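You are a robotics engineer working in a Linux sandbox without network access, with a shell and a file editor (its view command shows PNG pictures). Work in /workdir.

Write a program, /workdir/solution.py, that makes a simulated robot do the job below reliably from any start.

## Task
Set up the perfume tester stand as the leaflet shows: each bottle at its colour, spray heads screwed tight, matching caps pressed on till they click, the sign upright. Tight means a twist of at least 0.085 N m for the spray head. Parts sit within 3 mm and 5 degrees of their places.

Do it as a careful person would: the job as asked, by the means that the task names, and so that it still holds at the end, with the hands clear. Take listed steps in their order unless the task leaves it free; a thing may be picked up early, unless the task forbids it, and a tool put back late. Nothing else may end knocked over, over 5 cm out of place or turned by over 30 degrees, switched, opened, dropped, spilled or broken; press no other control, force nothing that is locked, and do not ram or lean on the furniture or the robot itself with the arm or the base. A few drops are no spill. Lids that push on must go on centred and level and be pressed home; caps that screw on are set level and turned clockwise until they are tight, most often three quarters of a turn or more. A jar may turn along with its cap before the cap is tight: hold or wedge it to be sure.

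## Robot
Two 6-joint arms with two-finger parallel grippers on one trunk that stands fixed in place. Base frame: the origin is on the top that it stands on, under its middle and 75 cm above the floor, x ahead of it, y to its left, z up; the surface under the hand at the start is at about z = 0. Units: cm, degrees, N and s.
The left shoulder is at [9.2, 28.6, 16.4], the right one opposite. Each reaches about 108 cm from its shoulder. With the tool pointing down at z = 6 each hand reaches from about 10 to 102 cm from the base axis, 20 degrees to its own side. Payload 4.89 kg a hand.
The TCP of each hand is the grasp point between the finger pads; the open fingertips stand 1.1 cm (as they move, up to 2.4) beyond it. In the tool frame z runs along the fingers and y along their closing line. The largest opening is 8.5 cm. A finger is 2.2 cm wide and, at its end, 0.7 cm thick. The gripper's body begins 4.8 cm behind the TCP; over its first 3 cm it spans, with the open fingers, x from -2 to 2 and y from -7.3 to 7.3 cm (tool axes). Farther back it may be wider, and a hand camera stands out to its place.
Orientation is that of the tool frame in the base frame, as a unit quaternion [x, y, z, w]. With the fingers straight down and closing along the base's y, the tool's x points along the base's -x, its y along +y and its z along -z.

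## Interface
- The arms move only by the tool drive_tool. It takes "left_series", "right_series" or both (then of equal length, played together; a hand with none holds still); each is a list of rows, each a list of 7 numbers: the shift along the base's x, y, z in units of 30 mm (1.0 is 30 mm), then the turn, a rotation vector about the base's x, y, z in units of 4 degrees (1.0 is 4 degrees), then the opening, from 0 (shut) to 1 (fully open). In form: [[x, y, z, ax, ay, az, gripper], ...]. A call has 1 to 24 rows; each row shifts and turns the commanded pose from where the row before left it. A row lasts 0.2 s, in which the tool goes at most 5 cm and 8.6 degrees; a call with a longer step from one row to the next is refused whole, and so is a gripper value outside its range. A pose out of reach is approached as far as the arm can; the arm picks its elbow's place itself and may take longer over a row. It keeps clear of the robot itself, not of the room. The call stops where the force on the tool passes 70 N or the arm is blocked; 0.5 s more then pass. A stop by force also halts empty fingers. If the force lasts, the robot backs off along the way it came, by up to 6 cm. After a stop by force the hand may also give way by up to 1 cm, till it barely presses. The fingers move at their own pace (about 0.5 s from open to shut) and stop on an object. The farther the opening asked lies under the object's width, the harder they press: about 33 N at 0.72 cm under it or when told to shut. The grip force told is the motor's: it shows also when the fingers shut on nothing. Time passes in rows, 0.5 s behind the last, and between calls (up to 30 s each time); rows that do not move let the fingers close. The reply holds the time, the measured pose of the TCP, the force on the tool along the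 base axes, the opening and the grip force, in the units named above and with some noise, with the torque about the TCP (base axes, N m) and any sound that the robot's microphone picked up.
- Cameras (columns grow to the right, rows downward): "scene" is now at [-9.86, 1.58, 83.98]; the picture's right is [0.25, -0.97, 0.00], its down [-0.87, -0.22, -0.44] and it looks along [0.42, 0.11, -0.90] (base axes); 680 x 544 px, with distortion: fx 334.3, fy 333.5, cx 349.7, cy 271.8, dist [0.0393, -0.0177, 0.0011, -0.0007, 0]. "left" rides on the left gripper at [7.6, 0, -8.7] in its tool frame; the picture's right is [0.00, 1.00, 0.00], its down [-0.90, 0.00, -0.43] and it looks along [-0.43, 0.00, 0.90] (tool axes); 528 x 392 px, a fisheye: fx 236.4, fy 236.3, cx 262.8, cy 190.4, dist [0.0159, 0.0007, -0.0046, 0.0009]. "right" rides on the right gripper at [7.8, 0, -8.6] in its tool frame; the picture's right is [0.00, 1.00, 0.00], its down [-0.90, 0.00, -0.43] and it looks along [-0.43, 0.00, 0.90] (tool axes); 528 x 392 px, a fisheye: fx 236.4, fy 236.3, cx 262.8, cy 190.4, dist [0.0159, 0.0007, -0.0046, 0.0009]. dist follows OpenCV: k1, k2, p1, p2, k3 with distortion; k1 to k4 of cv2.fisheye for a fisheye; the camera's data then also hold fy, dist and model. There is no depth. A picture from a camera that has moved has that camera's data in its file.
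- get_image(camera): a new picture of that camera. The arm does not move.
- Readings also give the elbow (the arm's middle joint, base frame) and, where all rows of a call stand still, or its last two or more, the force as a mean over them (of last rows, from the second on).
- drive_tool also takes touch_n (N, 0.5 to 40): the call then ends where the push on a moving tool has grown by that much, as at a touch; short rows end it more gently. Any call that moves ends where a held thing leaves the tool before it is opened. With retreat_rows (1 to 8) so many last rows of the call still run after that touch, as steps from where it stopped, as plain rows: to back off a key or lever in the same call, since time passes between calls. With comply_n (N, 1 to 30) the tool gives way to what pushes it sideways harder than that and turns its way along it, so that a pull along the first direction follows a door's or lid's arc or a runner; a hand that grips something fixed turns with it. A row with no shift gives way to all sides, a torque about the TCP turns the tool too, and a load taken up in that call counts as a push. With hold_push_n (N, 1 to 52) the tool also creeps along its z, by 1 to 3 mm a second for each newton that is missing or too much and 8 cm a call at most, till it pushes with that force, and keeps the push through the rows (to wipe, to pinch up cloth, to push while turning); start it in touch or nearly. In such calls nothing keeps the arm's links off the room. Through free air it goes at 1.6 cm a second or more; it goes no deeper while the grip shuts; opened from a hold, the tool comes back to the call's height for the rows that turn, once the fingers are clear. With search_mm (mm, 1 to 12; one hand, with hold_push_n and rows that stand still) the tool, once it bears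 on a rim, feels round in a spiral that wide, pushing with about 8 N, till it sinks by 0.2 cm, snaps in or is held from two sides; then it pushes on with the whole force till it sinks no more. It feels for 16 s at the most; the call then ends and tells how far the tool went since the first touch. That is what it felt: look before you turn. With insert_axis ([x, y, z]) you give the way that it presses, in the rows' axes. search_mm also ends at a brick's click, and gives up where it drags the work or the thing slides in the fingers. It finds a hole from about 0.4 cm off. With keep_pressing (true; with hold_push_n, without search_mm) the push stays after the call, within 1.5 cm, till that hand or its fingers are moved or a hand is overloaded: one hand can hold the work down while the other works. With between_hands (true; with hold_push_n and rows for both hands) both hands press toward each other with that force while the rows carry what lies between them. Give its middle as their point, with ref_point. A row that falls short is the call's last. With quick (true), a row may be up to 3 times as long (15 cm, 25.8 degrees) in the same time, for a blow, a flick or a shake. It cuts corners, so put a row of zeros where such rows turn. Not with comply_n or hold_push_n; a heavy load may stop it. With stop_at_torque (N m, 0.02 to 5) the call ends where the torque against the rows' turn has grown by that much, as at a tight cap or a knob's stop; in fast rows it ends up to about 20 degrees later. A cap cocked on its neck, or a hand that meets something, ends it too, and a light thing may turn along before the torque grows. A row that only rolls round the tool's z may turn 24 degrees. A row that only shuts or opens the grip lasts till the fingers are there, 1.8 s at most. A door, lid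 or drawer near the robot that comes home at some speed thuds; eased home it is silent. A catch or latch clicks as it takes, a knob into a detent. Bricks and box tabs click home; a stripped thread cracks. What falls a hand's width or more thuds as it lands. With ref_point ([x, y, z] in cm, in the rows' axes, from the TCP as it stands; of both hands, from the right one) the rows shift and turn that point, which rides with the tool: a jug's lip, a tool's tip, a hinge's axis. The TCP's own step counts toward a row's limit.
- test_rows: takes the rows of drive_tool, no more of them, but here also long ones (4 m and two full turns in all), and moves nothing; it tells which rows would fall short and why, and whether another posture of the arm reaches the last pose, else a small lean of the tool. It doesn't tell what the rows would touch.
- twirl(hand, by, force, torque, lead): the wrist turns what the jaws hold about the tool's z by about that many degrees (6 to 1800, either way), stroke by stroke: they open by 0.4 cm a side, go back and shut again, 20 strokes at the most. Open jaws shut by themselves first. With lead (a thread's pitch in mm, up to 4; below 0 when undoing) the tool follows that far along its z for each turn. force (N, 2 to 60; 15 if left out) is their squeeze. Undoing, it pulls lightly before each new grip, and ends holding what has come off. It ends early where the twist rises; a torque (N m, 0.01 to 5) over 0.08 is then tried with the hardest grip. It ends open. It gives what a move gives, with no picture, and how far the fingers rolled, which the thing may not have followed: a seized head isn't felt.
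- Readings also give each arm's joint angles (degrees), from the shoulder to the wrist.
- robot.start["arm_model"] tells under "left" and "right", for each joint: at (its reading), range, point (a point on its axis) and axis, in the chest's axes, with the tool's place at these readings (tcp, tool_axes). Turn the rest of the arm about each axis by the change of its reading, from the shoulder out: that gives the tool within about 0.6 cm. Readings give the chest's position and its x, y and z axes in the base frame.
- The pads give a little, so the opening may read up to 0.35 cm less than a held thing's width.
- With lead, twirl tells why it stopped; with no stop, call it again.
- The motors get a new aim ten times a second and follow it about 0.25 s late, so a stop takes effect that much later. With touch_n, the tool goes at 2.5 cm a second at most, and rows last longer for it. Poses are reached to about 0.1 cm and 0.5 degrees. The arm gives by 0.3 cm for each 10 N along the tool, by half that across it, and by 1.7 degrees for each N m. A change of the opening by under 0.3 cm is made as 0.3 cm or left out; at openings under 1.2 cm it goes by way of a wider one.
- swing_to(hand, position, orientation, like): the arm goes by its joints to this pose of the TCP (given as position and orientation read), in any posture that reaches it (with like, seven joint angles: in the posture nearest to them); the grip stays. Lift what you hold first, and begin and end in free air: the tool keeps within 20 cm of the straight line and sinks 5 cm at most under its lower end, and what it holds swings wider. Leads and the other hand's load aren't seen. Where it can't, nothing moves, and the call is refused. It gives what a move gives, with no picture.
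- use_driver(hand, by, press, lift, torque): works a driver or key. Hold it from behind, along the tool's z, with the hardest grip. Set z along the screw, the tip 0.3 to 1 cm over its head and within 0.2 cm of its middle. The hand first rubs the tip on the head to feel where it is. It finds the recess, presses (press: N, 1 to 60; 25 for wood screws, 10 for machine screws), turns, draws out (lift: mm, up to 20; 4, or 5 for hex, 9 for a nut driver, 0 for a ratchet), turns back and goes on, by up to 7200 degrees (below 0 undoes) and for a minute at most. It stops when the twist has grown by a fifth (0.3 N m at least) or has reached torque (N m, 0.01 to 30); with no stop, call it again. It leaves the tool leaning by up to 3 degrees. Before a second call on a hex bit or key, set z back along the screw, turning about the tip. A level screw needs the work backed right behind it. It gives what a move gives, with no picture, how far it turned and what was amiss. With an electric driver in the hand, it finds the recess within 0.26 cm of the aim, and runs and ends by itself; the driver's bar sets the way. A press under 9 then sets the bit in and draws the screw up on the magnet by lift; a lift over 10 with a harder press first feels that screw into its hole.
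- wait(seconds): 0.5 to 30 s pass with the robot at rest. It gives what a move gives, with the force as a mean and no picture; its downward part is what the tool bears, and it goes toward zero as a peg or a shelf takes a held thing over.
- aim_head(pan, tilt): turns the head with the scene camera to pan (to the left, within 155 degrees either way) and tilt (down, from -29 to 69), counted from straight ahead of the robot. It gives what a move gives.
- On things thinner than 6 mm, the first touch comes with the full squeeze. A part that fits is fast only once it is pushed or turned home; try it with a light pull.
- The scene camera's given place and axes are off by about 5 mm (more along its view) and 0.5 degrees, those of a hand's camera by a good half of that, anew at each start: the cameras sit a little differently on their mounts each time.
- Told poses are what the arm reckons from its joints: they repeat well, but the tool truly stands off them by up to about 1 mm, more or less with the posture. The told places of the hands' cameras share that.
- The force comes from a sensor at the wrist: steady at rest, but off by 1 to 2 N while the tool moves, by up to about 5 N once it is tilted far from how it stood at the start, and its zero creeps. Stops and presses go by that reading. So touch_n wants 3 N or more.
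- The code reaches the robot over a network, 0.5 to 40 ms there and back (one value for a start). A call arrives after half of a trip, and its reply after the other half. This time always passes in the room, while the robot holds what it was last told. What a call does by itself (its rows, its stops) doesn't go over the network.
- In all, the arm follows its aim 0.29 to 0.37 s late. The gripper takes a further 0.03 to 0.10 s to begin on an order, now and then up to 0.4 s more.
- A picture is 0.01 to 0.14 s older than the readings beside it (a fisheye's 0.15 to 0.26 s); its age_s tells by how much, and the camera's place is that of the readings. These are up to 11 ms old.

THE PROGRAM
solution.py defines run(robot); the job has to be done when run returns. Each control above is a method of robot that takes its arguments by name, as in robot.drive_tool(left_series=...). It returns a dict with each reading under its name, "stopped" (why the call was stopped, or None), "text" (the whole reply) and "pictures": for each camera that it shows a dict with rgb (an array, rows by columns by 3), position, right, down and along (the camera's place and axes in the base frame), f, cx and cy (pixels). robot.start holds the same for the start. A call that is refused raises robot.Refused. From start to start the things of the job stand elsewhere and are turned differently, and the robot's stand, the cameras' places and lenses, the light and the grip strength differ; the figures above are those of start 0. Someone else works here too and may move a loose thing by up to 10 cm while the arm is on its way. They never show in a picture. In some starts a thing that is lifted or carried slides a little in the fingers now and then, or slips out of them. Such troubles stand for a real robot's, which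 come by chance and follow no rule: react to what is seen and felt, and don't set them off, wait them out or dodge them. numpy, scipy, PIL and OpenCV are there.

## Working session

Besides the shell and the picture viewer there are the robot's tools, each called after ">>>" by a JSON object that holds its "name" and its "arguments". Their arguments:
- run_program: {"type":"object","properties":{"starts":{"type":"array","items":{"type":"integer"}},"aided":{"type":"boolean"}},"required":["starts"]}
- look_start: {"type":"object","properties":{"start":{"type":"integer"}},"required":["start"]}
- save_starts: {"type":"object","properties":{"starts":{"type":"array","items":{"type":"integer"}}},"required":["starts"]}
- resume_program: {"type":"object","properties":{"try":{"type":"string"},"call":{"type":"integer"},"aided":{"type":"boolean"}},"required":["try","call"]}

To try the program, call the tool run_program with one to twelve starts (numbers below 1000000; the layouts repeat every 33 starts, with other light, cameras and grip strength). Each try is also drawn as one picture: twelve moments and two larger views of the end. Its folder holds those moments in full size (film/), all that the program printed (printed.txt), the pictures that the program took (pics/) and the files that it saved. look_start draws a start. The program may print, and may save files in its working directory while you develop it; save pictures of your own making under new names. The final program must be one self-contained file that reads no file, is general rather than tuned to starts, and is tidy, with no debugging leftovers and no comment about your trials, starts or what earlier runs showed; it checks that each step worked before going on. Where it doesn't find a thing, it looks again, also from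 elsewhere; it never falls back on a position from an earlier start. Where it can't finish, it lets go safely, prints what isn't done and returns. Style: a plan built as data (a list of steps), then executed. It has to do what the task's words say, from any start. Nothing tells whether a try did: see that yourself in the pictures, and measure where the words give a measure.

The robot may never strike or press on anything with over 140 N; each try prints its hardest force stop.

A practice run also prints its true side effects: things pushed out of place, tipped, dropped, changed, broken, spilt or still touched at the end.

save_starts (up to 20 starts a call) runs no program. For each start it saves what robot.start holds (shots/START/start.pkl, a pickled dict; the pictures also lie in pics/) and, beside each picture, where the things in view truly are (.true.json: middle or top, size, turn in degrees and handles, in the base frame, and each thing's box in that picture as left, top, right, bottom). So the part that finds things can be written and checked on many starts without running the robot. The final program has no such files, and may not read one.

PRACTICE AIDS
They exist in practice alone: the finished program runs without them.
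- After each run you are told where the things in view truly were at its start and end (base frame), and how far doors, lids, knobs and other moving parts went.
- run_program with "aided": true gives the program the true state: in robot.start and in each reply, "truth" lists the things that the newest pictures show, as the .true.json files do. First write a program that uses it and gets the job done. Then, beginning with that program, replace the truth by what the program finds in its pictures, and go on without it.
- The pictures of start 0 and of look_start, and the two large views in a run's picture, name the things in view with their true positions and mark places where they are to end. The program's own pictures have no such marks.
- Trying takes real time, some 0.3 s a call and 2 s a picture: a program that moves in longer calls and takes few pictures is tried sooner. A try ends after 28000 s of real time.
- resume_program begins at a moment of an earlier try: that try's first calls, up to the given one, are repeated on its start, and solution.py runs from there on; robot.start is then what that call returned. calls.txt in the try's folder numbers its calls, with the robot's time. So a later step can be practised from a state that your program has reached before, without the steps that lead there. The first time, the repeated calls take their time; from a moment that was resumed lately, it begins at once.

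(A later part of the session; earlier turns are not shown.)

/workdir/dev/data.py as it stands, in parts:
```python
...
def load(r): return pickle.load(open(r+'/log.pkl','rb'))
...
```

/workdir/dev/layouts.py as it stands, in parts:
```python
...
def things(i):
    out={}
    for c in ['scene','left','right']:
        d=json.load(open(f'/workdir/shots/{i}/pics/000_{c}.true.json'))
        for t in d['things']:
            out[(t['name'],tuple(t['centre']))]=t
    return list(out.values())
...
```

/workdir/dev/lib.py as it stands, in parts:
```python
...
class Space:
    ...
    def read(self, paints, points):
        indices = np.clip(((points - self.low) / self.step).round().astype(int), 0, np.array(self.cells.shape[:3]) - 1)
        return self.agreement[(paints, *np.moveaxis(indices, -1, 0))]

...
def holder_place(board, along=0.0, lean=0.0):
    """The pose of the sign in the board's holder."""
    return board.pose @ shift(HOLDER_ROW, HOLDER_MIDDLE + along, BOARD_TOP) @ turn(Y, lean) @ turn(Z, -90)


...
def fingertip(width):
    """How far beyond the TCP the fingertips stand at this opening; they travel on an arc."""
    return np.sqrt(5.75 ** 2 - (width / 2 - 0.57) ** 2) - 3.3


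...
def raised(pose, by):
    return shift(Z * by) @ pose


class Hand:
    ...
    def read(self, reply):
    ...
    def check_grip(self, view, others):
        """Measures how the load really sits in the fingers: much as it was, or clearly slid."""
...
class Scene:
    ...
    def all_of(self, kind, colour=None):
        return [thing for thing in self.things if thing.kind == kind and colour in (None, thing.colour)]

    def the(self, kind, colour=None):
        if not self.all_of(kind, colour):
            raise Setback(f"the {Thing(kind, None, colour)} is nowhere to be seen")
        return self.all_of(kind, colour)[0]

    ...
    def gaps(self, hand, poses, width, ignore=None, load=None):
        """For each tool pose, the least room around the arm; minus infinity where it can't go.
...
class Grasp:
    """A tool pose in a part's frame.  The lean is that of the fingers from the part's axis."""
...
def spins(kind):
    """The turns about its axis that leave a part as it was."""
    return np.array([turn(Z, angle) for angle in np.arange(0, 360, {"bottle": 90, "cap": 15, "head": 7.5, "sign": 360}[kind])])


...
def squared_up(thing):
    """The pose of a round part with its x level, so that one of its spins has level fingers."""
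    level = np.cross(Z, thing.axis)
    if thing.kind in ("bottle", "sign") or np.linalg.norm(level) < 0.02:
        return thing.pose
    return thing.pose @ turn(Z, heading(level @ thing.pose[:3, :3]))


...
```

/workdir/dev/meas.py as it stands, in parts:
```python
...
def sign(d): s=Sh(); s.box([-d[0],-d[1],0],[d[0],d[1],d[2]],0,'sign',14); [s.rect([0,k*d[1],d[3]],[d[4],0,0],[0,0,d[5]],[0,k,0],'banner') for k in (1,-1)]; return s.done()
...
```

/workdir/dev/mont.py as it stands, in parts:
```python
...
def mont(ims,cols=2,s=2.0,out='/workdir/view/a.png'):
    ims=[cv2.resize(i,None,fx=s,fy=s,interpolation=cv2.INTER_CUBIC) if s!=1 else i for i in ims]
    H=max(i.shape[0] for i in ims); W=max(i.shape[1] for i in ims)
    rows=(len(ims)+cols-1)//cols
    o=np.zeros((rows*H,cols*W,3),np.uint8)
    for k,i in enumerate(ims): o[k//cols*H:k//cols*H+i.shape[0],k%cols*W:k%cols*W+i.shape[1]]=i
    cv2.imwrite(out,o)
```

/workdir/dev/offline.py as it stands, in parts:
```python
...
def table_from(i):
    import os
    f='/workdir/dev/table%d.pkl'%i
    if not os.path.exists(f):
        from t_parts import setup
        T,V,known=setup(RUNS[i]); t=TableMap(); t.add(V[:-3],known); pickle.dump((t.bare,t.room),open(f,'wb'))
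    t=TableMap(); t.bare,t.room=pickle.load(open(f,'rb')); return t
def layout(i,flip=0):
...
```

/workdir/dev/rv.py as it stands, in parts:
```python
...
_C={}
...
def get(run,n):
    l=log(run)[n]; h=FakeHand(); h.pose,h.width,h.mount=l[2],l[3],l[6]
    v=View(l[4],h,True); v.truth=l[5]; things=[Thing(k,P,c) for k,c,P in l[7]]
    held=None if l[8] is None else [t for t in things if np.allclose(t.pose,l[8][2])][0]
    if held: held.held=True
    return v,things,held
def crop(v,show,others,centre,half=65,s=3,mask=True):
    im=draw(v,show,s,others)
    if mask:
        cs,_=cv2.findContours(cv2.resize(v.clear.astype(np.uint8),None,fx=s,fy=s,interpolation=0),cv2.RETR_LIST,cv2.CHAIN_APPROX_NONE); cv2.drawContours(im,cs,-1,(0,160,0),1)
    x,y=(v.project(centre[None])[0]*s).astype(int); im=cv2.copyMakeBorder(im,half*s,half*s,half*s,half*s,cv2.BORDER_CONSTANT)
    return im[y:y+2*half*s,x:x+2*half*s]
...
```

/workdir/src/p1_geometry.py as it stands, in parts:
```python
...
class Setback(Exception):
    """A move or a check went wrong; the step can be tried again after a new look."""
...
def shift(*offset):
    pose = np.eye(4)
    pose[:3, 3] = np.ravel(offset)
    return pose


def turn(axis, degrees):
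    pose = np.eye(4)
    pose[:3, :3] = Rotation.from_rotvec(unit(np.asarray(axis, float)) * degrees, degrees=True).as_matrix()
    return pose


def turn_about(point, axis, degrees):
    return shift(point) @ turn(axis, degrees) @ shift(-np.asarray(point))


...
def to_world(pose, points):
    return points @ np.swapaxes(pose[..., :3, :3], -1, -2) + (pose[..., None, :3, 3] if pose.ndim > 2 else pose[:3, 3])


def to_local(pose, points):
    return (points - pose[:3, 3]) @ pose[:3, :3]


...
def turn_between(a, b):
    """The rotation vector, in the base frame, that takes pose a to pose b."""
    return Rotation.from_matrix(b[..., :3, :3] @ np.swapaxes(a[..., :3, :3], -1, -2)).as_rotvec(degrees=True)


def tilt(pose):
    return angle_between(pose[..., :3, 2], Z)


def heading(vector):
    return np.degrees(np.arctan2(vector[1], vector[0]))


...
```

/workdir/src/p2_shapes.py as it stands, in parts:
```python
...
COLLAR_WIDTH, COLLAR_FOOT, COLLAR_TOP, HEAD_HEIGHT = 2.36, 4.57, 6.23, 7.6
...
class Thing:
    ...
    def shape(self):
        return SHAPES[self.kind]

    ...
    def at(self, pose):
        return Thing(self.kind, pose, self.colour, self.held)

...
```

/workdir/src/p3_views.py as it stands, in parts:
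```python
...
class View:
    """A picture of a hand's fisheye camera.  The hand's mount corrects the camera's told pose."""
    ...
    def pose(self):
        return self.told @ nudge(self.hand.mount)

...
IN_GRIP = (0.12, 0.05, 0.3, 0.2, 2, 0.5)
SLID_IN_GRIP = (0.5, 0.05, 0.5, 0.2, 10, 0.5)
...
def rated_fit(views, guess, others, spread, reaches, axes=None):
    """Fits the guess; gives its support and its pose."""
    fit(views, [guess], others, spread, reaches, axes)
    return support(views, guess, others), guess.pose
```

>>> {"name": "run_program", "arguments": {"starts": [0,1,2,4,7,9], "aided": true}}

```text
start 0: the program ran to its end; ended at 905 s after 342 calls; force stops 0; side effects: none; picture: runs/017_start0/film.png
truly, at the start (base frame, cm): tester stand middle [27.5, -17.6, 1.8], turned -179.0 degrees; pink rose tester middle [28.0, 20.4, 4.6], turned -90.0 degrees; yellow lemon tester middle [28.0, 34.8, 4.6], turned -90.0 degrees; blue ocean tester middle [28.0, 13.2, 4.6], turned -90.0 degrees; green mint tester middle [28.0, 27.6, 4.6], turned -90.0 degrees; scent sign middle [40.5, 31.0, 8.3], turned -90.0 degrees; spray head middle [32.5, 44.0, 1.2], turned -168.0 degrees; pink tester cap middle [22.9, 26.6, 2.7], turned 102.0 degrees; spray head middle [34.8, 27.6, 5.0], turned -90.0 degrees; yellow tester cap middle [20.0, 10.7, 2.7], turned 35.0 degrees; spray head middle [34.8, 20.4, 5.0], turned -90.0 degrees; blue tester cap middle [21.3, 34.8, 2.7], turned -90.0 degrees; spray head middle [38.5, 14.1, 2.0], turned -6.0 degrees; green tester cap middle [22.6, 21.1, 2.7], turned 126.0 degrees; perfume bottle trigger middle [66.2, -13.8, 2.9], turned to -0.0 degrees (shut 0.0, open 16.0); perfume spray bottle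 middle [62.9, -20.7, 2.9], turned 173.0 degrees
truly, at the end (base frame, cm): tester stand middle [27.5, -17.7, 1.8], turned -179.0 degrees; pink rose tester middle [37.1, -16.3, 5.0], turned -179.0 degrees; yellow lemon tester middle [30.7, -16.4, 5.0], turned -179.0 degrees; blue ocean tester middle [24.3, -16.5, 5.0], turned -89.0 degrees; green mint tester middle [17.9, -16.6, 5.0], turned -88.0 degrees; scent sign middle [27.5, -22.1, 9.1], turned -179.0 degrees; pink tester cap middle [37.1, -16.3, 9.3], turned 108.0 degrees; yellow tester cap middle [30.7, -16.4, 9.3], turned 22.0 degrees; blue tester cap middle [24.3, -16.5, 9.3], turned -101.0 degrees; green tester cap middle [17.9, -16.6, 9.3], turned 94.0 degrees; tester stand leaflet middle [55.6, 15.4, 13.3], turned -87.0 degrees; folded sweatshirt middle [87.4, 28.6, 13.8], turned -101.0 degrees
truly, parts that move: perfume bottle trigger turns from 0 (shut) to 16 (open) degrees: -0 at the start, -0 to -0 on the way, -0 at the end
tighten the green spray head: the left hand has no clear way
The tester stand is set up.
END t905/w1429

start 1: the program ran to its end; ended at 807 s after 267 calls; force stops 0; side effects: none; picture: runs/017_start1/film.png
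truly, at the start (base frame, cm): tester stand middle [29.1, -10.3, 1.8], turned -105.0 degrees; pink rose tester middle [28.0, 20.4, 4.6], turned -90.0 degrees; yellow lemon tester middle [29.2, 44.1, 1.8], turned -87.0 degrees; blue ocean tester middle [31.4, 12.3, 4.6], turned 12.0 degrees; green mint tester middle [29.4, 26.0, 4.6], turned 65.0 degrees; scent sign middle [40.6, 31.0, 8.3], turned -90.0 degrees; spray head middle [34.0, 38.4, 4.8], turned -101.0 degrees; pink tester cap middle [21.5, 26.4, 2.7], turned 81.0 degrees; spray head middle [34.8, 27.6, 5.0], turned -90.0 degrees; yellow tester cap middle [20.2, 6.1, 1.6], turned -171.0 degrees; spray head middle [34.8, 20.4, 5.0], turned -90.0 degrees; blue tester cap middle [22.8, 38.4, 2.7], turned -180.0 degrees; spray head middle [37.3, 10.8, 2.0], turned 147.0 degrees; green tester cap middle [19.8, 19.2, 2.7], turned 57.0 degrees; perfume bottle trigger middle [66.2, -13.8, 2.9], turned to -0.0 degrees (shut 0.0, open 16.0); perfume spray bottle middle [62.9, -20.7, 2.9], turned 173.0 degrees
truly, at the end (base frame, cm): tester stand middle [29.1, -10.3, 1.8], turned -105.0 degrees; pink rose tester middle [30.4, -0.7, 5.0], turned -14.0 degrees; yellow lemon tester middle [28.7, -6.9, 5.0], turned -14.0 degrees; blue ocean tester middle [27.1, -13.1, 5.0], turned -103.0 degrees; green mint tester middle [25.5, -19.3, 5.0], turned -14.0 degrees; scent sign middle [40.5, 31.0, 8.3], turned -90.0 degrees; pink tester cap middle [30.4, -0.7, 9.3], turned 55.0 degrees; spray head middle [28.7, -6.9, 6.6], turned -146.0 degrees; yellow tester cap middle [13.9, -3.0, 1.9], turned -30.0 degrees; blue tester cap middle [22.8, 38.4, 2.7], turned -180.0 degrees; green tester cap middle [19.8, 19.2, 2.7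], turned 57.0 degrees; tester parts board middle [30.5, 24.0, 2.9], turned -90.0 degrees
truly, parts that move: perfume bottle trigger turns from 0 (shut) to 16 (open) degrees: -0 at the start, -0 to -0 on the way, -0 at the end
seat the green spray head: the fingers shut to 1.8 cm on the spray head
seat the yellow cap: the left hand has no clear way
seat the yellow cap: the left hand has no clear way to look around
seat the yellow cap: the left hand has no clear way to look around
seat the yellow cap: the left hand has no clear way to look around
seat the yellow cap: the left hand has no clear way to look around
seat the yellow cap: the left hand has no clear way to look around
Not done: seat the yellow cap, press the yellow cap, seat the blue cap, press the blue cap, seat the green cap, press the green cap, seat the sign, straighten the sign, check
END t807/w1251

start 2: the program ran to its end; ended at 183 s after 112 calls; force stops 0; side effects: none; picture: runs/017_start2/film.png
truly, at the start (base frame, cm): tester stand middle [30.4, -9.5, 1.8], turned -95.0 degrees; pink rose tester middle [26.6, 20.6, 4.6], turned -84.0 degrees; yellow lemon tester middle [26.2, 44.9, 1.8], turned -164.0 degrees; blue ocean tester middle [28.0, 13.2, 4.6], turned -90.0 degrees; green mint tester middle [31.0, 31.0, 4.6], turned -145.0 degrees; scent sign middle [40.6, 31.0, 8.3], turned -90.0 degrees; spray head middle [34.2, 44.5, 1.2], turned -24.0 degrees; pink tester cap middle [21.8, 31.4, 2.7], turned -94.0 degrees; spray head middle [31.6, 25.2, 2.0], turned -6.0 degrees; yellow tester cap middle [21.3, 13.2, 2.7], turned -90.0 degrees; spray head middle [34.8, 20.4, 5.0], turned -90.0 degrees; blue tester cap middle [21.1, 42.9, 1.6], turned 18.0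 degrees; spray head middle [37.6, 14.7, 2.0], turned 5.0 degrees; green tester cap middle [21.3, 20.4, 2.7], turned -90.0 degrees; perfume bottle trigger middle [66.2, -13.8, 2.9], turned to -0.0 degrees (shut 0.0, open 16.0); perfume spray bottle middle [62.9, -20.7, 2.9], turned 173.0 degrees
truly, at the end (base frame, cm): tester stand middle [30.4, -9.5, 1.8], turned -95.0 degrees; pink rose tester middle [30.0, 0.2, 5.0], turned -94.0 degrees; yellow lemon tester middle [26.2, 44.9, 1.8], turned -164.0 degrees; blue ocean tester middle [28.0, 13.2, 4.6], turned -90.0 degrees; green mint tester middle [31.0, 31.0, 4.6], turned -145.0 degrees; scent sign middle [40.6, 31.0, 8.3], turned -90.0 degrees; spray head middle [34.2, 44.5, 1.2], turned -24.0 degrees; pink tester cap middle [21.8, 31.4, 2.7], turned -94.0 degrees; spray head middle [31.6, 25.2, 2.0], turned -6.0 degrees; yellow tester cap middle [21.3, 13.2, 2.7], turned -90.0 degrees; spray head middle [34.8, 20.4, 5.0], turned -90.0 degrees; blue tester cap middle [21.1, 42.9, 1.6], turned 18.0 degrees; spray head middle [37.6, 14.7, 2.0], turned 5.0 degrees; green tester cap middle [21.3, 20.4, 2.7], turned -90.0 degrees; tester stand leaflet middle [56.2, 22.1, 13.3], turned -92.0 degrees; folded sweatshirt middle [87.4, 28.6, 13.8], turned -101.0 degrees
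truly, parts that move: perfume bottle trigger turns from 0 (shut) to 16 (open) degrees: -0 at the start, -0 to -0 on the way, -0 at the end
seat the yellow bottle: there is no room to grasp the yellow bottle
seat the yellow bottle: there is no room to grasp the yellow bottle
seat the yellow bottle: there is no room to grasp the yellow bottle
seat the yellow bottle: there is no room to grasp the yellow bottle
seat the yellow bottle: there is no room to grasp the yellow bottle
seat the yellow bottle: there is no room to grasp the yellow bottle
Not done: seat the yellow bottle, seat the blue bottle, seat the green bottle, seat the pink spray head, tighten the pink spray head, seat the yellow spray head, tighten the yellow spray head, seat the blue spray head, tighten the blue spray head, seat the green spray head, tighten the green spray head, seat the pink cap, press the pink cap, seat the yellow cap, press the yellow cap, seat the blue cap, press the blue cap, seat the green cap, press the green cap, seat the sign, straighten the sign, check
END t183/w297

start 4: the program ran to its end; ended at 1021 s after 373 calls; force stops 0; side effects: none; picture: runs/017_start4/film.png
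truly, at the start (base frame, cm): tester stand middle [28.5, -9.3, 1.8], turned -29.0 degrees; pink rose tester middle [28.0, 20.4, 4.6], turned -90.0 degrees; yellow lemon tester middle [28.7, 38.2, 4.6], turned 153.0 degrees; blue ocean tester middle [28.0, 13.2, 4.6], turned -90.0 degrees; green mint tester middle [26.3, 30.0, 4.6], turned 79.0 degrees; scent sign middle [40.5, 31.0, 8.3], turned -90.0 degrees; spray head middle [37.1, 39.5, 1.2], turned -108.0 degrees; pink tester cap middle [21.3, 27.6, 2.7], turned -90.0 degrees; spray head middle [34.8, 27.6, 5.0], turned -90.0 degrees; yellow tester cap middle [18.6, 6.9, 1.9], turned 72.0 degrees; spray head middle [38.0, 21.2, 2.0], turned 20.0 degrees; blue tester cap middle [21.3, 34.8, 2.7], turned -90.0 degrees; spray head middle [37.7, 9.4, 2.0], turned 103.0 degrees; green tester cap middle [21.3, 20.4, 2.7], turned -90.0 degrees; tester stand leaflet middle [55.3, 14.8, 13.3], turned -92.0 degrees; tester parts board middle [30.5, 24.0, 2.9], turned -90.0 degrees
truly, at the end (base frame, cm): tester stand middle [28.5, -9.3, 1.8], turned -29.0 degrees; pink rose tester middle [19.5, -5.7, 5.0], turned -118.0 degrees; yellow lemon tester middle [25.1, -8.8, 5.0], turned 62.0 degrees; blue ocean tester middle [30.8, -11.9, 5.0], turned -118.0 degrees; green mint tester middle [36.3, -15.0, 5.0], turned 62.0 degrees; scent sign middle [30.6, -5.5, 9.1], turned -29.0 degrees; pink tester cap middle [19.5, -5.7, 9.3], turned -146.0 degrees; yellow tester cap middle [25.1, -8.8, 9.3], turned 61.0 degrees; blue tester cap middle [30.8, -11.9, 9.3], turned -107.0 degrees; green tester cap middle [36.3, -15.0, 9.3], turned -108.0 degrees; tester stand leaflet middle [55.3, 14.8, 13.3], turned -92.0 degrees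; folded sweatshirt middle [87.4, 28.6, 13.8], turned -101.0 degrees
truly, parts that move: perfume bottle trigger turns from 0 (shut) to 16 (open) degrees: -0 at the start, -0 to -0 on the way, -0 at the end
The tester stand is set up.
END t1021/w1607

start 7: the program ran to its end; ended at 1054 s after 406 calls; force stops 0; side effects: none; picture: runs/017_start7/film.png
truly, at the start (base frame, cm): tester stand middle [29.0, -12.2, 1.8], turned -159.0 degrees; pink rose tester middle [26.7, 20.0, 4.6], turned -15.0 degrees; yellow lemon tester middle [29.2, 44.6, 1.8], turned -105.0 degrees; blue ocean tester middle [28.0, 13.2, 4.6], turned -90.0 degrees; green mint tester middle [27.3, 31.6, 4.6], turned -105.0 degrees; scent sign middle [40.5, 31.0, 8.3], turned -90.0 degrees; spray head middle [43.5, 46.0, 1.2], turned 16.0 degrees; pink tester cap middle [21.3, 27.6, 2.7], turned -90.0 degrees; spray head middle [34.8, 27.6, 5.0], turned -90.0 degrees; yellow tester cap middle [21.3, 13.2, 2.7], turned -90.0 degrees; spray head middle [34.8, 20.4, 5.0], turned -90.0 degrees; blue tester cap middle [21.3, 34.8, 2.7], turned -90.0 degrees; spray head middle [38.0, 14.8, 2.0], turned 11.0 degrees; green tester cap middle [21.3, 20.4, 2.7], turned -90.0 degrees; perfume bottle trigger middle [66.2, -13.8, 2.9], turned to -0.0 degrees (shut 0.0, open 16.0); perfume spray bottle middle [62.9, -20.7, 2.9], turned 173.0 degrees
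truly, at the end (base frame, cm): tester stand middle [29.0, -12.2, 1.8], turned -159.0 degrees; pink rose tester middle [37.6, -7.6, 5.0], turned -69.0 degrees; yellow lemon tester middle [31.6, -9.9, 5.0], turned 21.0 degrees; blue ocean tester middle [25.6, -12.2, 5.0], turned -69.0 degrees; green mint tester middle [19.6, -14.5, 5.0], turned -68.0 degrees; scent sign middle [30.6, -16.2, 9.1], turned -159.0 degrees; pink tester cap middle [37.6, -7.6, 9.3], turned -123.0 degrees; yellow tester cap middle [31.6, -9.9, 9.3], turned -94.0 degrees; blue tester cap middle [25.6, -12.2, 9.3], turned -91.0 degrees; green tester cap middle [19.6, -14.5, 9.3], turned -132.0 degrees; tester stand leaflet middle [55.6, 16.3, 13.3], turned -92.0 degrees; folded sweatshirt middle [87.4, 28.6, 13.8], turned -101.0 degrees
truly, parts that move: perfume bottle trigger turns from 0 (shut) to 16 (open) degrees: -0 at the start, -0 to -0 on the way, -0 at the end
seat the green spray head: the fingers shut to 1.7 cm on the spray head
seat the green spray head: the fingers shut to 1.7 cm on the spray head
seat the green spray head: the fingers shut to 0.0 cm on the spray head
The tester stand is set up.
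END t1054/w1627

start 9: the program ran to its end; ended at 905 s after 375 calls; force stops 0; side effects: none; picture: runs/017_start9/film.png
truly, at the start (base frame, cm): tester stand middle [28.5, -13.3, 1.8], turned -163.0 degrees; pink rose tester middle [28.0, 20.4, 4.6], turned -90.0 degrees; yellow lemon tester middle [27.2, 33.3, 4.6], turned -173.0 degrees; blue ocean tester middle [29.1, 13.9, 4.6], turned -47.0 degrees; green mint tester middle [28.0, 27.6, 4.6], turned -90.0 degrees; scent sign middle [40.5, 31.0, 8.3], turned -90.0 degrees; spray head middle [37.8, 35.9, 2.0], turned -2.0 degrees; pink tester cap middle [21.6, 26.1, 2.7], turned 72.0 degrees; spray head middle [38.5, 25.4, 2.0], turned -175.0 degrees; yellow tester cap middle [18.9, 11.7, 2.7], turned -62.0 degrees; spray head middle [34.8, 20.4, 5.0], turned -90.0 degrees; blue tester cap middle [21.3, 34.8, 2.7], turned -90.0 degrees; spray head middle [34.9, 7.9, 1.2], turned 72.0 degrees; green tester cap middle [21.3, 20.4, 2.7], turned -90.0 degrees; tester stand leaflet middle [55.2, 20.7, 13.3], turned -90.0 degrees; perfume bottle trigger middle [66.2, -13.8, 2.9], turned to -0.0 degrees (shut 0.0, open 16.0)
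truly, at the end (base frame, cm): tester stand middle [28.5, -13.3, 1.8], turned -163.0 degrees; pink rose tester middle [37.3, -9.4, 5.0], turned -72.0 degrees; yellow lemon tester middle [31.2, -11.3, 5.0], turned 109.0 degrees; blue ocean tester middle [25.1, -13.1, 5.0], turned 17.0 degrees; green mint tester middle [19.0, -15.0, 5.0], turned -73.0 degrees; scent sign middle [24.1, 14.0, 3.0], turned -39.0 degrees; spray head middle [37.8, 35.9, 2.0], turned -1.0 degrees; pink tester cap middle [21.6, 26.1, 2.7], turned 72.0 degrees; spray head middle [38.4, 27.3, 2.0], turned -171.0 degrees; yellow tester cap middle [15.3, 15.7, 1.9], turned -110.0 degrees; spray head middle [37.3, -9.4, 6.6], turned -112.0 degrees; blue tester cap middle [21.3, 34.8, 2.7], turned -90.0 degrees; spray head middle [31.2, -11.3, 6.6], turned 41.0 degrees; green tester cap middle [21.2, 20.5, 2.7], turned -89.0 degrees; tester stand leaflet middle [55.2, 20.7, 13.3], turned -90.0 degrees; folded sweatshirt middle [87.4, 28.6, 13.8], turned -101.0 degrees
truly, parts that move: perfume bottle trigger turns from 0 (shut) to 16 (open) degrees: -0 at the start, -0 to -0 on the way, -0 at the end
seat the yellow spray head: the fingers shut to 1.7 cm on the spray head
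seat the yellow spray head: the spray head slipped out of the fingers
seat the blue spray head: the fingers shut to 1.7 cm on the spray head
seat the blue spray head: the sign slipped out of the fingers
seat the blue spray head: the fingers shut to 1.7 cm on the spray head
seat the blue spray head: the fingers shut to 1.7 cm on the spray head
seat the blue spray head: the fingers shut to 1.7 cm on the spray head
seat the blue spray head: the sign is nowhere to be seen
Not done: seat the blue spray head, tighten the blue spray head, seat the green spray head, tighten the green spray head, seat the pink cap, press the pink cap, seat the yellow cap, press the yellow cap, seat the blue cap, press the blue cap, seat the green cap, press the green cap, seat the sign, straighten the sign, check
END t905/w1378
```

```bash
cd /workdir; sed -n '/seat the yellow spray head t/,$p' runs/017_start9/trace.txt | grep -v "stand d" | cut -c1-140 | head -70
```

```text
## seat the yellow spray head t280/w466
   v21 spray head d [ 0.01 -0.07  0.  ] 0.4 s0.80 err [-0.03  0.06 -0.02]
  take left spray head(34.87,7.96,1.18|90) lean 0/90 w3.0
   . 303.6 {} z4.18 F [-1.1, -0.2, 0.7] row 1 (left): the held thing left the tool; the commanded po
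seat the yellow spray head: the fingers shut to 1.7 cm on the spray head
## surveyed t326/w533 v 29 missing [] sign 1 seated 5
## seat the yellow spray head t326/w533
   v29 spray head d [ 0.04 -0.1  -0.  ] 0.2 s0.78 err [-0.03  0.09  0.04]
  take left spray head(35.07,7.89,1.24|89) lean 1/90 w3.0
   . 353.4 {} z8.43 F [-0.8, 0.2, 0.1] row 6 (left): the held thing left the tool; the commanded po
seat the yellow spray head: the spray head slipped out of the fingers
## surveyed t374/w603 v 37 missing [] sign 1 seated 5
## seat the yellow spray head t374/w603
   v37 spray head d [ 0.05 -0.09  0.  ] 0.1 s0.82 err [-0.07  0.09 -0.02]
  take left spray head(34.63,7.99,1.18|90) lean 0/90 w3.0
   v38 grip spray head d [0.02 0.01 0.03] [-0.  -0.   0.1] s0.57 err [-0.05  0.04 -0.02]
   . 415.2 {'touch_n': 4} z3.85 F [-0.5, -0.4, 0.5] row 7 (left): touch was asked; the commanded pose now lies o
  let go spray head(14.02,-0.00,1.16|90)
   v39 spray head d [0.02 0.12 0.  ] 0.1 s0.73 err [ 0.02  0.22 -0.02]
  take left spray head(14.02,0.12,1.18|90) lean 30/60 w2.4
   v40 grip spray head d [-0.01  0.05 -0.16] [ 0. -0. -0.] s0.69 err [-0.08  0.19  0.05]
  let go spray head(31.16,-11.08,7.30|0)
## tighten the yellow spray head t449/w711
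  take left spray head(31.19,-11.06,7.20|0) lean 0/0 w2.4
  let go spray head(31.19,-11.06,7.20|0)
   . 486.6 twirl z10.51 F [-0.6, -0.1, 0.5] fingers rolled: 360.0 strokes: 4
   . 523.5 twirl z10.21 F [-0.6, -0.2, -0.1] fingers rolled: 340.0 strokes: 5 stopped: the twist at the wrist rose to the torque asked for
## seat the blue spray head t525/w828
   v45 sign d [ 0.13 -0.22  0.  ] 0.1 s0.73 err [ 0.02 -0.02 -0.07]
  take right sign(40.52,30.98,8.23|4) lean 4/0 w0.5
   v46 spray head d [ 0.07  0.09 -0.  ] 1.3 s0.66 err [-0.1   0.25  0.02]
  take left spray head(38.40,25.65,2.02|90) lean 0/90 w3.0
seat the blue spray head: the fingers shut to 1.7 cm on the spray head
   . 618.5 {} z30.53 F [-0.2, -0.7, -1.0] heard: thud row 10 (right): the held thing left the tool; the commanded  thud
seat the blue spray head: the sign slipped out of the fingers
## surveyed t677/w1059 v 66 missing [('cap', 'green', 1)] sign 0 seated 6
## seat the blue spray head t677/w1059
   v66 spray head d [-0.01  0.01 -0.  ] 0.5 s0.65 err [-0.09  0.16  0.02]
  take left spray head(38.31,26.16,2.02|90) lean 0/90 w3.0
seat the blue spray head: the fingers shut to 1.7 cm on the spray head
## surveyed t750/w1162 v 83 missing [('cap', 'green', 1)] sign 0 seated 6
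## seat the blue spray head t750/w1162
   v83 spray head d [-0.01  0.02 -0.  ] 0.7 s0.66 err [-0.06  0.19  0.01]
  take left spray head(38.34,26.59,2.01|89) lean 0/90 w3.0
seat the blue spray head: the fingers shut to 1.7 cm on the spray head
## surveyed t822/w1264 v 100 missing [('cap', 'green', 1)] sign 0 seated 6
## seat the blue spray head t822/w1264
   v100 spray head d [-0.04  0.01 -0.  ] 0.2 s0.66 err [-0.14  0.24  0.04]
  take left spray head(38.26,27.04,2.04|89) lean 8/90 w3.0
seat the blue spray head: the fingers shut to 1.7 cm on the spray head
## surveyed t894/w1367 v 117 missing [('cap', 'green', 1)] sign 0 seated 6
## seat the blue spray head t894/w1367
seat the blue spray head: the sign is nowhere to be seen
Not done: seat the blue spray head, tighten the blue spray head, seat the green spray head, tighten the green spray head, seat the pink cap,
END t905/w1378
```

```bash
cd /workdir && cat dev/offline.py dev/t_plan.py; python - <<'EOF'
import pickle,numpy as np,glob
np.set_printoptions(suppress=True,precision=2)
for f in sorted(glob.glob('runs/017_*/scene10.pkl')):
    s=pickle.load(open(f,'rb')); print(f[5:16],[P[:3,2] for k,c,P in s['things'] if k=='sign'])
EOF
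```

```text
import sys,time,pickle; sys.path.insert(0,'/workdir/dev')
from data import *; from lib import *; import layouts, lib
np.set_printoptions(linewidth=200,suppress=True,precision=2)
class FakeRobot:
    def __init__(s): s.start=pickle.load(open('/workdir/shots/0/start.pkl','rb'))
def base_scene():
    s=Scene(FakeRobot())
    for k,h in s.hands.items(): h.pose=PARKING[k]
    return s
def table_from(i):
    import os
    f='/workdir/dev/table%d.pkl'%i
    if not os.path.exists(f):
        from t_parts import setup
        T,V,known=setup(RUNS[i]); t=TableMap(); t.add(V[:-3],known); pickle.dump((t.bare,t.room),open(f,'wb'))
    t=TableMap(); t.bare,t.room=pickle.load(open(f,'rb')); return t
def layout(i,flip=0):
    s=base_scene(); s.table=table_from(5)
    for t in layouts.things(i):
        k,c=kind_of(t['name'])
        if k in (None,'leaflet'): continue
        P=true_pose(t); th=Thing(k,P,c)
        if k=='sign': th.pose=holder_place(Thing('board',shift(30.5,24,0)),0,-4)
        if k in('head','cap','bottle') and t['tilt']>45 and flip: th=about_centre(th,turn(Z,180))
        if not any(o.kind==k and np.linalg.norm(o.centre-th.centre)<0.5 for o in s.things): s.things.append(th)
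    if not s.all_of('board'): s.things.append(Thing('board',shift(30.5,24,0)))
    return s
if __name__=='__main__':
    import cv2; from mont import *
    ims=[]
    for i in (0,4,5,9):
        t=table_from(i); im=np.dstack([t.bare*120,(t.room>0)*120+t.bare*100,np.clip(-t.room*15,0,255)]).astype(np.uint8)[::-1,::-1]; ims.append(im)
    mont(ims,2,4)
from offline import *
Zs={'bottle':1.2,'head':3.4,'cap':7.43}
def seat(s,k,c): return s.the('stand').pose@(shift(pocket_x(c),POCKET_ROW,Zs[k]) if k!='sign' else shift(0,SLOT_ROW,SLOT_FLOOR))
def sim(i,flip):
    s=layout(i,flip); s.table=table_from(4); out=''; L,R=s.hands['left'],s.hands['right']; done=[]
    for k,c in [(k,c) for k in('bottle','head','cap') for c in COLOURS]+[('sign',None)]:
        cands=[t for t in s.all_of(k,None if k=='head' else c) if t not in done]; G=seat(s,k,c)
        if k=='head': cands=[min(cands,key=lambda t:min(place_costs(s,L,t,squared_up(t))+[g.cost for g in grasps(k)]))]
        t=cands[0]; txt=''
        for n in range(4):
            m=plan_moves(s,t,G,[L])
            if m.cost>5:
                m2=plan_moves(s,t,G,[L,R]); m=m2
            if m.cost==np.inf: txt+='X(%.0f,%.0f|%.0f)'%(*to_world(t.pose,Z*6*(k=='head'))[:2],tilt(t.pose)); break
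            g=grasps(k)[(place_costs(s,m.hand,t,squared_up(t))+m.onward).argmin()]
            if n or m.cost>1.8 or not m.last: txt+='%s%s%.1f'%('R' if m.hand is R else '','e' if 2.9<g.width<3.1 else '/%d:'%g.lean,m.cost)+('' if m.last else '>(%.0f,%.0f|%.0f)'%(*t.at(m.destination).centre[:2],tilt(m.destination)))
            t.pose=m.destination
            if m.last: break
        t.pose=G@shift(0,0,-0.6*(k=='head')); done.append(t)
        if txt: out+=' %s%s[%s]'%(k[0].upper(),(c or ' ')[0],txt)
    return out
if __name__=='__main__':
    for a in sys.argv[1:]:
        t0=time.time(); i,f=map(int,a.split(',')); print(a,sim(i,f),'%.0fs'%(time.time()-t0),flush=True)
017_start0/ [array([-0.06,  0.  ,  1.  ])]
017_start1/ [array([-0.06,  0.  ,  1.  ])]
017_start2/ [array([-0.06,  0.  ,  1.  ])]
017_start4/ [array([-0.07,  0.  ,  1.  ])]
017_start7/ [array([-0.06,  0.  ,  1.  ])]
017_start9/ [array([-0.06,  0.  ,  1.  ])]
```

```bash
cd /workdir/dev && cat > tmp.py <<'EOF'
from offline import *
length=HEAD_HEIGHT-COLLAR_FOOT
def ends(yaws=(0,-10,10,-20,20)):
    out=[]
    for side,yaw,(aside,past) in product((0,180),yaws,((0,-0.25),(-0.4,-0.25),(0.4,-0.25),(-0.8,-0.25),(0.8,-0.25),(1.35,0.4),(-1.35,0.4))):
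        out.append(Grasp(shift(Z*(COLLAR_FOOT+length/2-0.25))@turn(X,90)@turn(Z,side+yaw)@shift(aside,0,past-fingertip(length)),length,90,(yaw,aside)))
    return out
def sides():
    out=[]
    for lean,past in product(range(-135,136,15),(0.3,)):
        if abs(lean)>=45: out.append(Grasp(shift(Z*5.4)@turn(Y,180+lean)@shift(Z*(past-fingertip(2.36))),2.36,abs(lean),(lean,)))
    return out
def best(s,t,G):
    L=s.hands['left']; pose=squared_up(t); tools=(pose@spins('head')@np.array([g.pose for g in G])[:,None]); idx=np.repeat(np.arange(len(G)),tools.shape[1]); tools=tools.reshape(-1,4,4)
    ok=(180-tilt(tools)<60)&(np.abs(tools[:,2,1])<0.45); tools,idx=tools[ok],idx[ok]
    g=np.min([s.gaps(L,shift(Z*h)@tools,G[0].width+sp,t) for h,sp in ((0,0),(0,1.2),(1,1.2),(3,1.2),(6,1.2),(10,1.2),(14,1.2))],axis=0)
    k=g.argmax(); return '%5.2f%-10s L%2.0f'%(g[k],str(G[idx[k]].cost).replace(' ',''),180-tilt(tools[k]))
for i in range(33):
    s=layout(i,0); s.table=table_from(4); s.things=[t for t in s.things if t.kind not in('bottle',)]
    B=s.the('board'); sign=s.the('sign')
    for t in s.all_of('head'):
        p=to_local(B.pose,t.centre)
        if 5.6<p[0]<9.6 and -3<p[1]<16 and tilt(t.pose)>45:
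            row='%2d (%.1f,%4.1f) ax%4.0f'%(i,p[0],p[1],heading(t.axis))
            keep=s.things; s.things=[o for o in keep if o.kind!='head' or o is t]
            for lean in (-4,4):
                sign.pose=holder_place(B,0,lean); row+=' | '+best(s,t,ends())
            row+=' '+best(s,t,sides())
            s.things.remove(sign); row+=' | '+best(s,t,ends())[:5]; s.things=keep
            print(row,flush=True)
EOF
python tmp.py
```

```text
 4 (6.6,15.5) ax 162 |  1.43(-20,-0.8) L 1 |  1.43(-20,-0.8) L 1 -0.19(-75,)     L26 |  1.43
 4 (7.5,-2.8) ax -70 |  0.86(20,-0.8)  L15 |  1.25(20,-0.8)  L 8 -0.35(75,)      L20 |  1.40
 9 (7.3,11.9) ax -92 |  0.20(0,0.8)    L15 |  0.20(0,-0.8)   L15 -1.20(-135,)    L50 |  0.62
 9 (8.0, 1.4) ax  95 |  0.01(0,0.4)    L15 | -0.01(0,-0.8)   L23 -0.91(-120,)    L32 |  0.52
11 (7.0, 4.0) ax  95 | -0.40(-10,1.35) L15 | -0.08(0,-0.8)   L15 -1.44(-60,)     L29 |  0.49
14 (6.9,12.9) ax -89 | -0.02(0,0.8)    L15 | -0.02(0,-0.8)   L15 -1.45(-105,)    L27 |  0.67
16 (7.0,10.4) ax  92 |  0.07(0,0.8)    L15 |  0.24(-10,-0.8) L15 -1.30(60,)      L36 |  0.72
16 (7.7,-2.0) ax-108 |  0.47(-20,0.8)  L 8 |  1.02(-20,-0.8) L 1 -1.08(-90,)     L23 |  1.11
18 (7.2, 8.6) ax -90 | -0.08(10,0.8)   L15 |  0.15(0,-0.8)   L15 -1.40(45,)      L48 |  0.68
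20 (5.9,12.2) ax  76 |  0.02(-20,1.35) L15 |  0.25(-20,0.8)  L 1 -0.39(-45,)     L48 |  0.68
20 (6.4,-1.9) ax -78 |  0.47(10,-1.35) L 8 |  0.78(10,-1.35) L 1 -1.47(-60,)     L36 |  0.85
21 (7.6, 6.6) ax-105 |  0.10(-10,0.8)  L15 |  0.10(-10,-0.8) L15 -1.30(60,)      L36 |  0.52
25 (7.7,-0.8) ax -85 |  0.34(0,0)      L 8 |  0.65(0,0)      L 1 -0.64(75,)      L20 |  0.69
27 (7.5,10.0) ax  92 |  0.12(0,0.8)    L15 |  0.03(0,-0.8)   L15 -1.20(45,)      L46 |  0.70
31 (7.4, 1.6) ax-101 | -0.21(-20,0.8)  L15 |  0.02(-10,-0.8) L15 -1.30(-75,)     L26 |  0.69
32 (7.1,13.8) ax  98 |  0.49(-20,0.8)  L49 |  0.51(-20,-0.8) L49  0.39(-75,)     L51 |  0.54
32 (7.3,-2.9) ax  71 | -0.06(-20,-0.8) L 8 |  0.39(-20,-0.8) L 1 -0.48(90,)      L23 |  0.76
```

```bash
cd /workdir && cat > dev/summ.py <<'EOF'
import sys,glob,re,numpy as np
def nums(s): return [float(x) for x in s.split()]
for f in sorted(glob.glob('/workdir/runs/%s*/trace.txt'%sys.argv[1])):
    L=open(f).read().split('\n'); out=[]; takes=0; turned=[]; acc=0; searches=0; lean=[]; lows=[]
    for l in L:
        if l.startswith('  take'): takes+=1
        m=re.search(r'v(\d+) grip (.*) d \[(.*?)\] \[(.*?)\] s(\S+) ?(?:err \[(.*)\])?',l)
        if m:
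            d,r=nums(m[3]),nums(m[4]); e=nums(m[6]) if m[6] else [0]
            if max(map(abs,d))>0.2 or max(map(abs,r))>1.5 or max(map(abs,e))>0.25 or float(m[5])<0.42: out.append('v%s %s d%s r%s s%s e%s'%(m[1],m[2],d,r,m[5],e))
        m=re.search(r'fingers rolled: (\S+)',l)
        if m:
            acc+=float(m[1])
            if 'stopped' in l: turned.append(int(acc)); acc=0
        if 'search_mm' in l: searches+=1
        m=re.search(r'lean (\S+) s(\S+)',l)
        if m and l.startswith('   v'): lean.append(m[2])
        m=re.search(r'   v(\d+) (?!grip|lean)(.*) d .* s(\d\.\d+)',l)
        if m and float(m[3])<0.48: lows.append('v%s %s %s'%(m[1],m[2],m[3]))
    print(f.split('/')[-2],'takes',takes,'searches',searches,'turned',turned,'lean',' '.join(lean),'low',lows)
    for o in out: print('    ',o)
EOF
python dev/summ.py 017
```

```text
017_start0 takes 19 searches 1 turned [681, 691, 691, 669] lean 0.21 0.13 0.71 0.70 0.42 0.11 low []
     v28 spray head d[0.07, -0.03, 0.22] r[0.0, -0.0, -0.1] s0.54 e[-0.03, 0.15, -0.17]
017_start1 takes 17 searches 1 turned [691, 700, 700, 669] lean  low []
     v40 spray head d[-0.22, 0.03, -0.08] r[0.0, -1.0, 0.1] s0.60 e[0.16, -0.01, -0.16]
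     v46 yellow cap d[-0.21, 0.05, 0.22] r[0.0, -4.3, 0.0] s0.60 e[0.09, 0.06, -0.24]
017_start2 takes 1 searches 0 turned [] lean  low []
017_start4 takes 23 searches 2 turned [691, 678, 671, 682] lean 0.31 0.11 0.62 0.06 0.12 0.07 0.26 0.53 0.09 0.63 0.35 0.34 low []
017_start7 takes 22 searches 2 turned [700, 671, 655, 691] lean 0.22 0.10 0.12 low ['v45 spray head 0.39']
     v56 spray head d[-0.02, -0.06, -0.19] r[0.0, -0.2, -0.0] s0.78 e[-0.16, 0.29, 0.02]
     v57 spray head d[-0.01, -0.04, -0.03] r[0.0, -0.0, -0.1] s0.78 e[-0.18, 0.29, 0.05]
     v63 yellow cap d[-0.2, -0.03, 0.4] r[0.0, 5.7, -0.0] s0.62 e[0.05, -0.18, -0.36]
     v64 yellow cap d[-0.0, -0.02, -0.06] r[0.0, 0.0, -0.0] s0.61 e[0.07, -0.17, -0.31]
017_start9 takes 16 searches 0 turned [691, 700] lean  low []
     v13 yellow bottle d[0.06, 0.1, 0.22] r[0.0, 0.6, 0.1] s0.61 e[0.09, 0.17, -0.13]
```

```bash
cd /workdir && grep -h " lean .* s0" runs/017_start4/trace.txt runs/017_start7/trace.txt | cut -c1-60 | awk 'NR%3==1'; cat > dev/tmp.py <<'EOF'
from rv import *
import re
ims=[]
for run,n in (('017_start1',46),('017_start7',63)):
    v,T,held=get(run,n); ims.append(crop(v,[held],T,held.centre))
for run in ('017_start4','017_start7'):
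    ns=sorted({int(m) for m in re.findall(r'v(\d+) lean',open('/workdir/runs/%s/trace.txt'%run).read())})
    for n in ns[:3]:
        v,T,held=get(run,n); sg=[t for t in T if t.kind=='sign'][0]; ims.append(crop(v,[sg],T,to_world(v.hand.pose,np.array([3,0,6]))))
mont(ims,3,1)
EOF
python dev/tmp.py
```

```text
   v50 lean 0.1 s0.31 err [ 0.18  0.07 -0.  ]
   v51 lean 0.0 s0.06 err [ 0.2  -0.03 -0.  ]
   v52 lean 0.0 s0.26 err [-0.03 -0.45 -0.  ]
   v53 lean 0.0 s0.63 err [ 0.1  -0.16 -0.  ]
   v74 lean 0.1 s0.22 err [-0.16  0.03 -0.  ]
```

View /workdir/view/a.png

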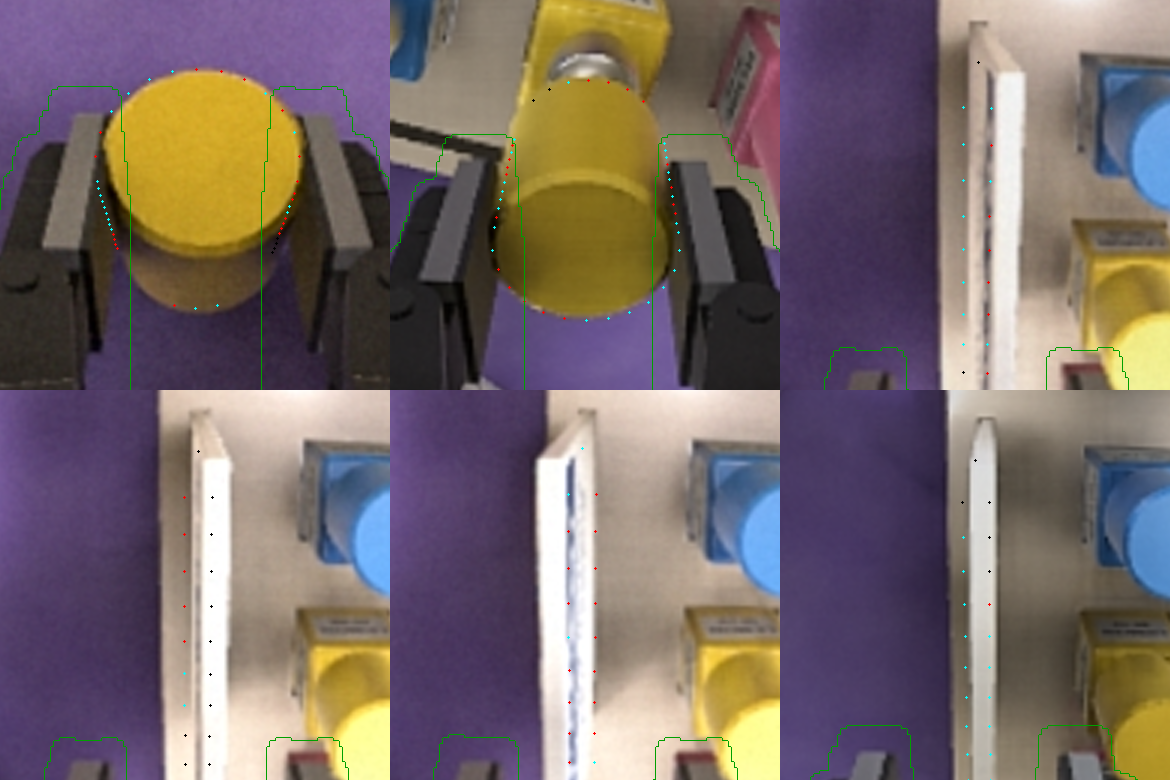

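```bash
cd /workdir/dev && cat > t_grip.py <<'EOF'
from rv import *
import re,lib,os
cases=[]
for f in sorted(glob.glob('/workdir/runs/01[3679]_*/trace.txt')):
    run=f.split('/')[-2]; prev=None
    if len(sys.argv)>2 and not re.match(sys.argv[2],run): continue
    for l in open(f):
        if l.startswith('  take'): prev=l
        m=re.search(r'v(\d+) grip (.*) d ',l)
        if m and prev and 'sign' not in m[2]: cases.append((run,int(m[1]))); prev=None
data=[]
import rv
for run,n in cases:
    v,T,held=get(run,n); data.append((run,n,v,T,held))
    for k in list(rv._C):
        if k!=run: del rv._C[k]
class H(Hand):
    def __init__(s,v,load): s.pose,s.load=v.hand.pose,load
def trial(v,T,held,off):
    t=held.at(held.pose); P=v.hand.pose; pivot=P[:3,3]+P[:3,2]*1.5
    t.pose=raised(turn_about(pivot,P[:3,1],off[1])@t.pose,off[0]); h=H(v,t)
    try: h.check_grip(v,[o for o in T if o is not held])
    except Setback: return (9,9)
    return np.linalg.norm(t.centre-held.centre),np.linalg.norm(turn_between(t.pose,held.pose))
def report(name):
    for kind in ('bottle','cap','head'):
        row='%-10s %-6s'%(name,kind)
        for off in ((0,0),(0.6,0),(0.3,7)):
            R=np.array([trial(v,T,h,off) for _,_,v,T,h in data if h.kind==kind])
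            row+=' | n%d d %.2f/%.2f r %.1f/%.1f bad %d'%(len(R),np.median(R[:,0]),np.percentile(R[:,0],90),np.median(R[:,1]),np.percentile(R[:,1],90),((R[:,0]>0.35)|(R[:,1]>3)).sum())
        print(row,flush=True)
if __name__=='__main__':
    report('now')
    sh=View.shows
    View.shows=lambda s,p,t,held=False,grow=0.1: sh(s,p,t,False,grow)
    report('masked')
EOF
timeout 570 python t_grip.py
```

```text
now        bottle | n29 d 0.11/0.17 r 0.2/0.6 bad 1 | n29 d 0.14/0.23 r 0.3/0.8 bad 1 | n29 d 0.12/0.26 r 0.5/3.3 bad 5
now        cap    | n20 d 0.07/0.15 r 0.1/0.9 bad 2 | n20 d 0.21/0.37 r 0.4/2.9 bad 5 | n20 d 0.22/0.34 r 6.6/7.1 bad 15
now        head   | n31 d 0.07/0.19 r 0.2/0.4 bad 0 | n31 d 0.20/0.48 r 0.7/6.3 bad 10 | n31 d 0.23/0.39 r 6.4/7.0 bad 24
masked     bottle | n29 d 0.10/0.16 r 0.3/0.6 bad 1 | n29 d 0.16/0.23 r 0.4/0.8 bad 1 | n29 d 0.12/0.25 r 0.4/0.9 bad 1
masked     cap    | n20 d 0.11/0.37 r 0.2/7.0 bad 8 | n20 d 0.29/0.51 r 4.3/9.6 bad 15 | n20 d 0.27/0.46 r 6.7/10.4 bad 19
masked     head   | n31 d 0.06/0.21 r 0.2/0.4 bad 2 | n31 d 0.23/0.42 r 0.8/4.2 bad 11 | n31 d 0.22/0.38 r 6.4/7.0 bad 23
```

```bash
cd /workdir/dev && cat > tmp.py <<'EOF'
from t_grip import *
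import t_grip
def make(sags,bonus,limit,spread):
    def check_grip(self, view, others):
        load, pivot = self.load, self.pose[:3, 3] + self.pose[:3, 2] * 1.5
        def best(slides,spread):
            o=[]
            for sag,swing in slides:
                r,p=rated_fit([view], load.at(raised(turn_about(pivot, self.pose[:3, 1], swing) @ load.pose, -sag)), others, spread, (5, 3, 2), self.pose)
                o.append((r-bonus*(sag>0),p))
            return max(o,key=lambda o:o[0])
        rating,pose=best([(s,0) for s in sags],spread)
        if rating<limit: rating,pose=max((rating+0.08,pose),best(product((0,0.5,1),(-12,0,12)),SLID_IN_GRIP),key=lambda o:o[0])
        if rating<0.35: raise Setback()
        load.pose=pose
    return check_grip
for name,a in (('A',((0,0.4,0.8,1.2),0.04,0.42,IN_GRIP)),('B',((0,0.3,0.6,0.9,1.2),0.03,0.42,(0.08,0.05,0.15,0.2,1,0.5))),('C',((0,0.3,0.6,0.9,1.2),0.0,0.42,(0.12,0.05,0.15,0.2,1,0.5)))):
    H.check_grip=make(*a); report(name)
EOF
timeout 570 python tmp.py
```

```text
A          bottle | n29 d 0.11/0.17 r 0.2/0.6 bad 1 | n29 d 0.13/0.21 r 0.3/0.6 bad 1 | n29 d 0.21/0.40 r 5.7/6.9 bad 23
A          cap    | n20 d 0.07/0.12 r 0.1/0.3 bad 0 | n20 d 0.14/0.36 r 0.2/0.3 bad 3 | n20 d 0.20/0.28 r 6.7/6.9 bad 20
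A          head   | n31 d 0.08/0.22 r 0.2/0.4 bad 0 | n31 d 0.12/0.22 r 0.3/0.6 bad 0 | n31 d 0.30/0.39 r 6.7/7.0 bad 31
B          bottle | n29 d 0.10/0.16 r 0.2/0.3 bad 1 | n29 d 0.12/0.22 r 0.2/0.4 bad 1 | n29 d 0.21/0.59 r 6.7/7.1 bad 19
B          cap    | n20 d 0.05/0.10 r 0.0/0.1 bad 0 | n20 d 0.09/0.26 r 0.0/0.1 bad 1 | n20 d 0.18/0.31 r 7.0/7.0 bad 20
B          head   | n31 d 0.07/0.20 r 0.1/0.2 bad 0 | n31 d 0.07/0.23 r 0.1/0.2 bad 0 | n31 d 0.29/0.37 r 6.9/7.2 bad 31
C          bottle | n29 d 0.11/0.23 r 0.2/0.4 bad 1 | n29 d 0.11/0.23 r 0.2/0.4 bad 1 | n29 d 0.24/0.53 r 6.8/7.1 bad 25
C          cap    | n20 d 0.06/0.09 r 0.0/0.1 bad 1 | n20 d 0.08/0.27 r 0.0/0.1 bad 0 | n20 d 0.12/0.34 r 7.0/7.0 bad 20
C          head   | n31 d 0.07/0.20 r 0.1/0.2 bad 0 | n31 d 0.12/0.23 r 0.1/0.2 bad 0 | n31 d 0.25/0.38 r 6.9/7.2 bad 31
```

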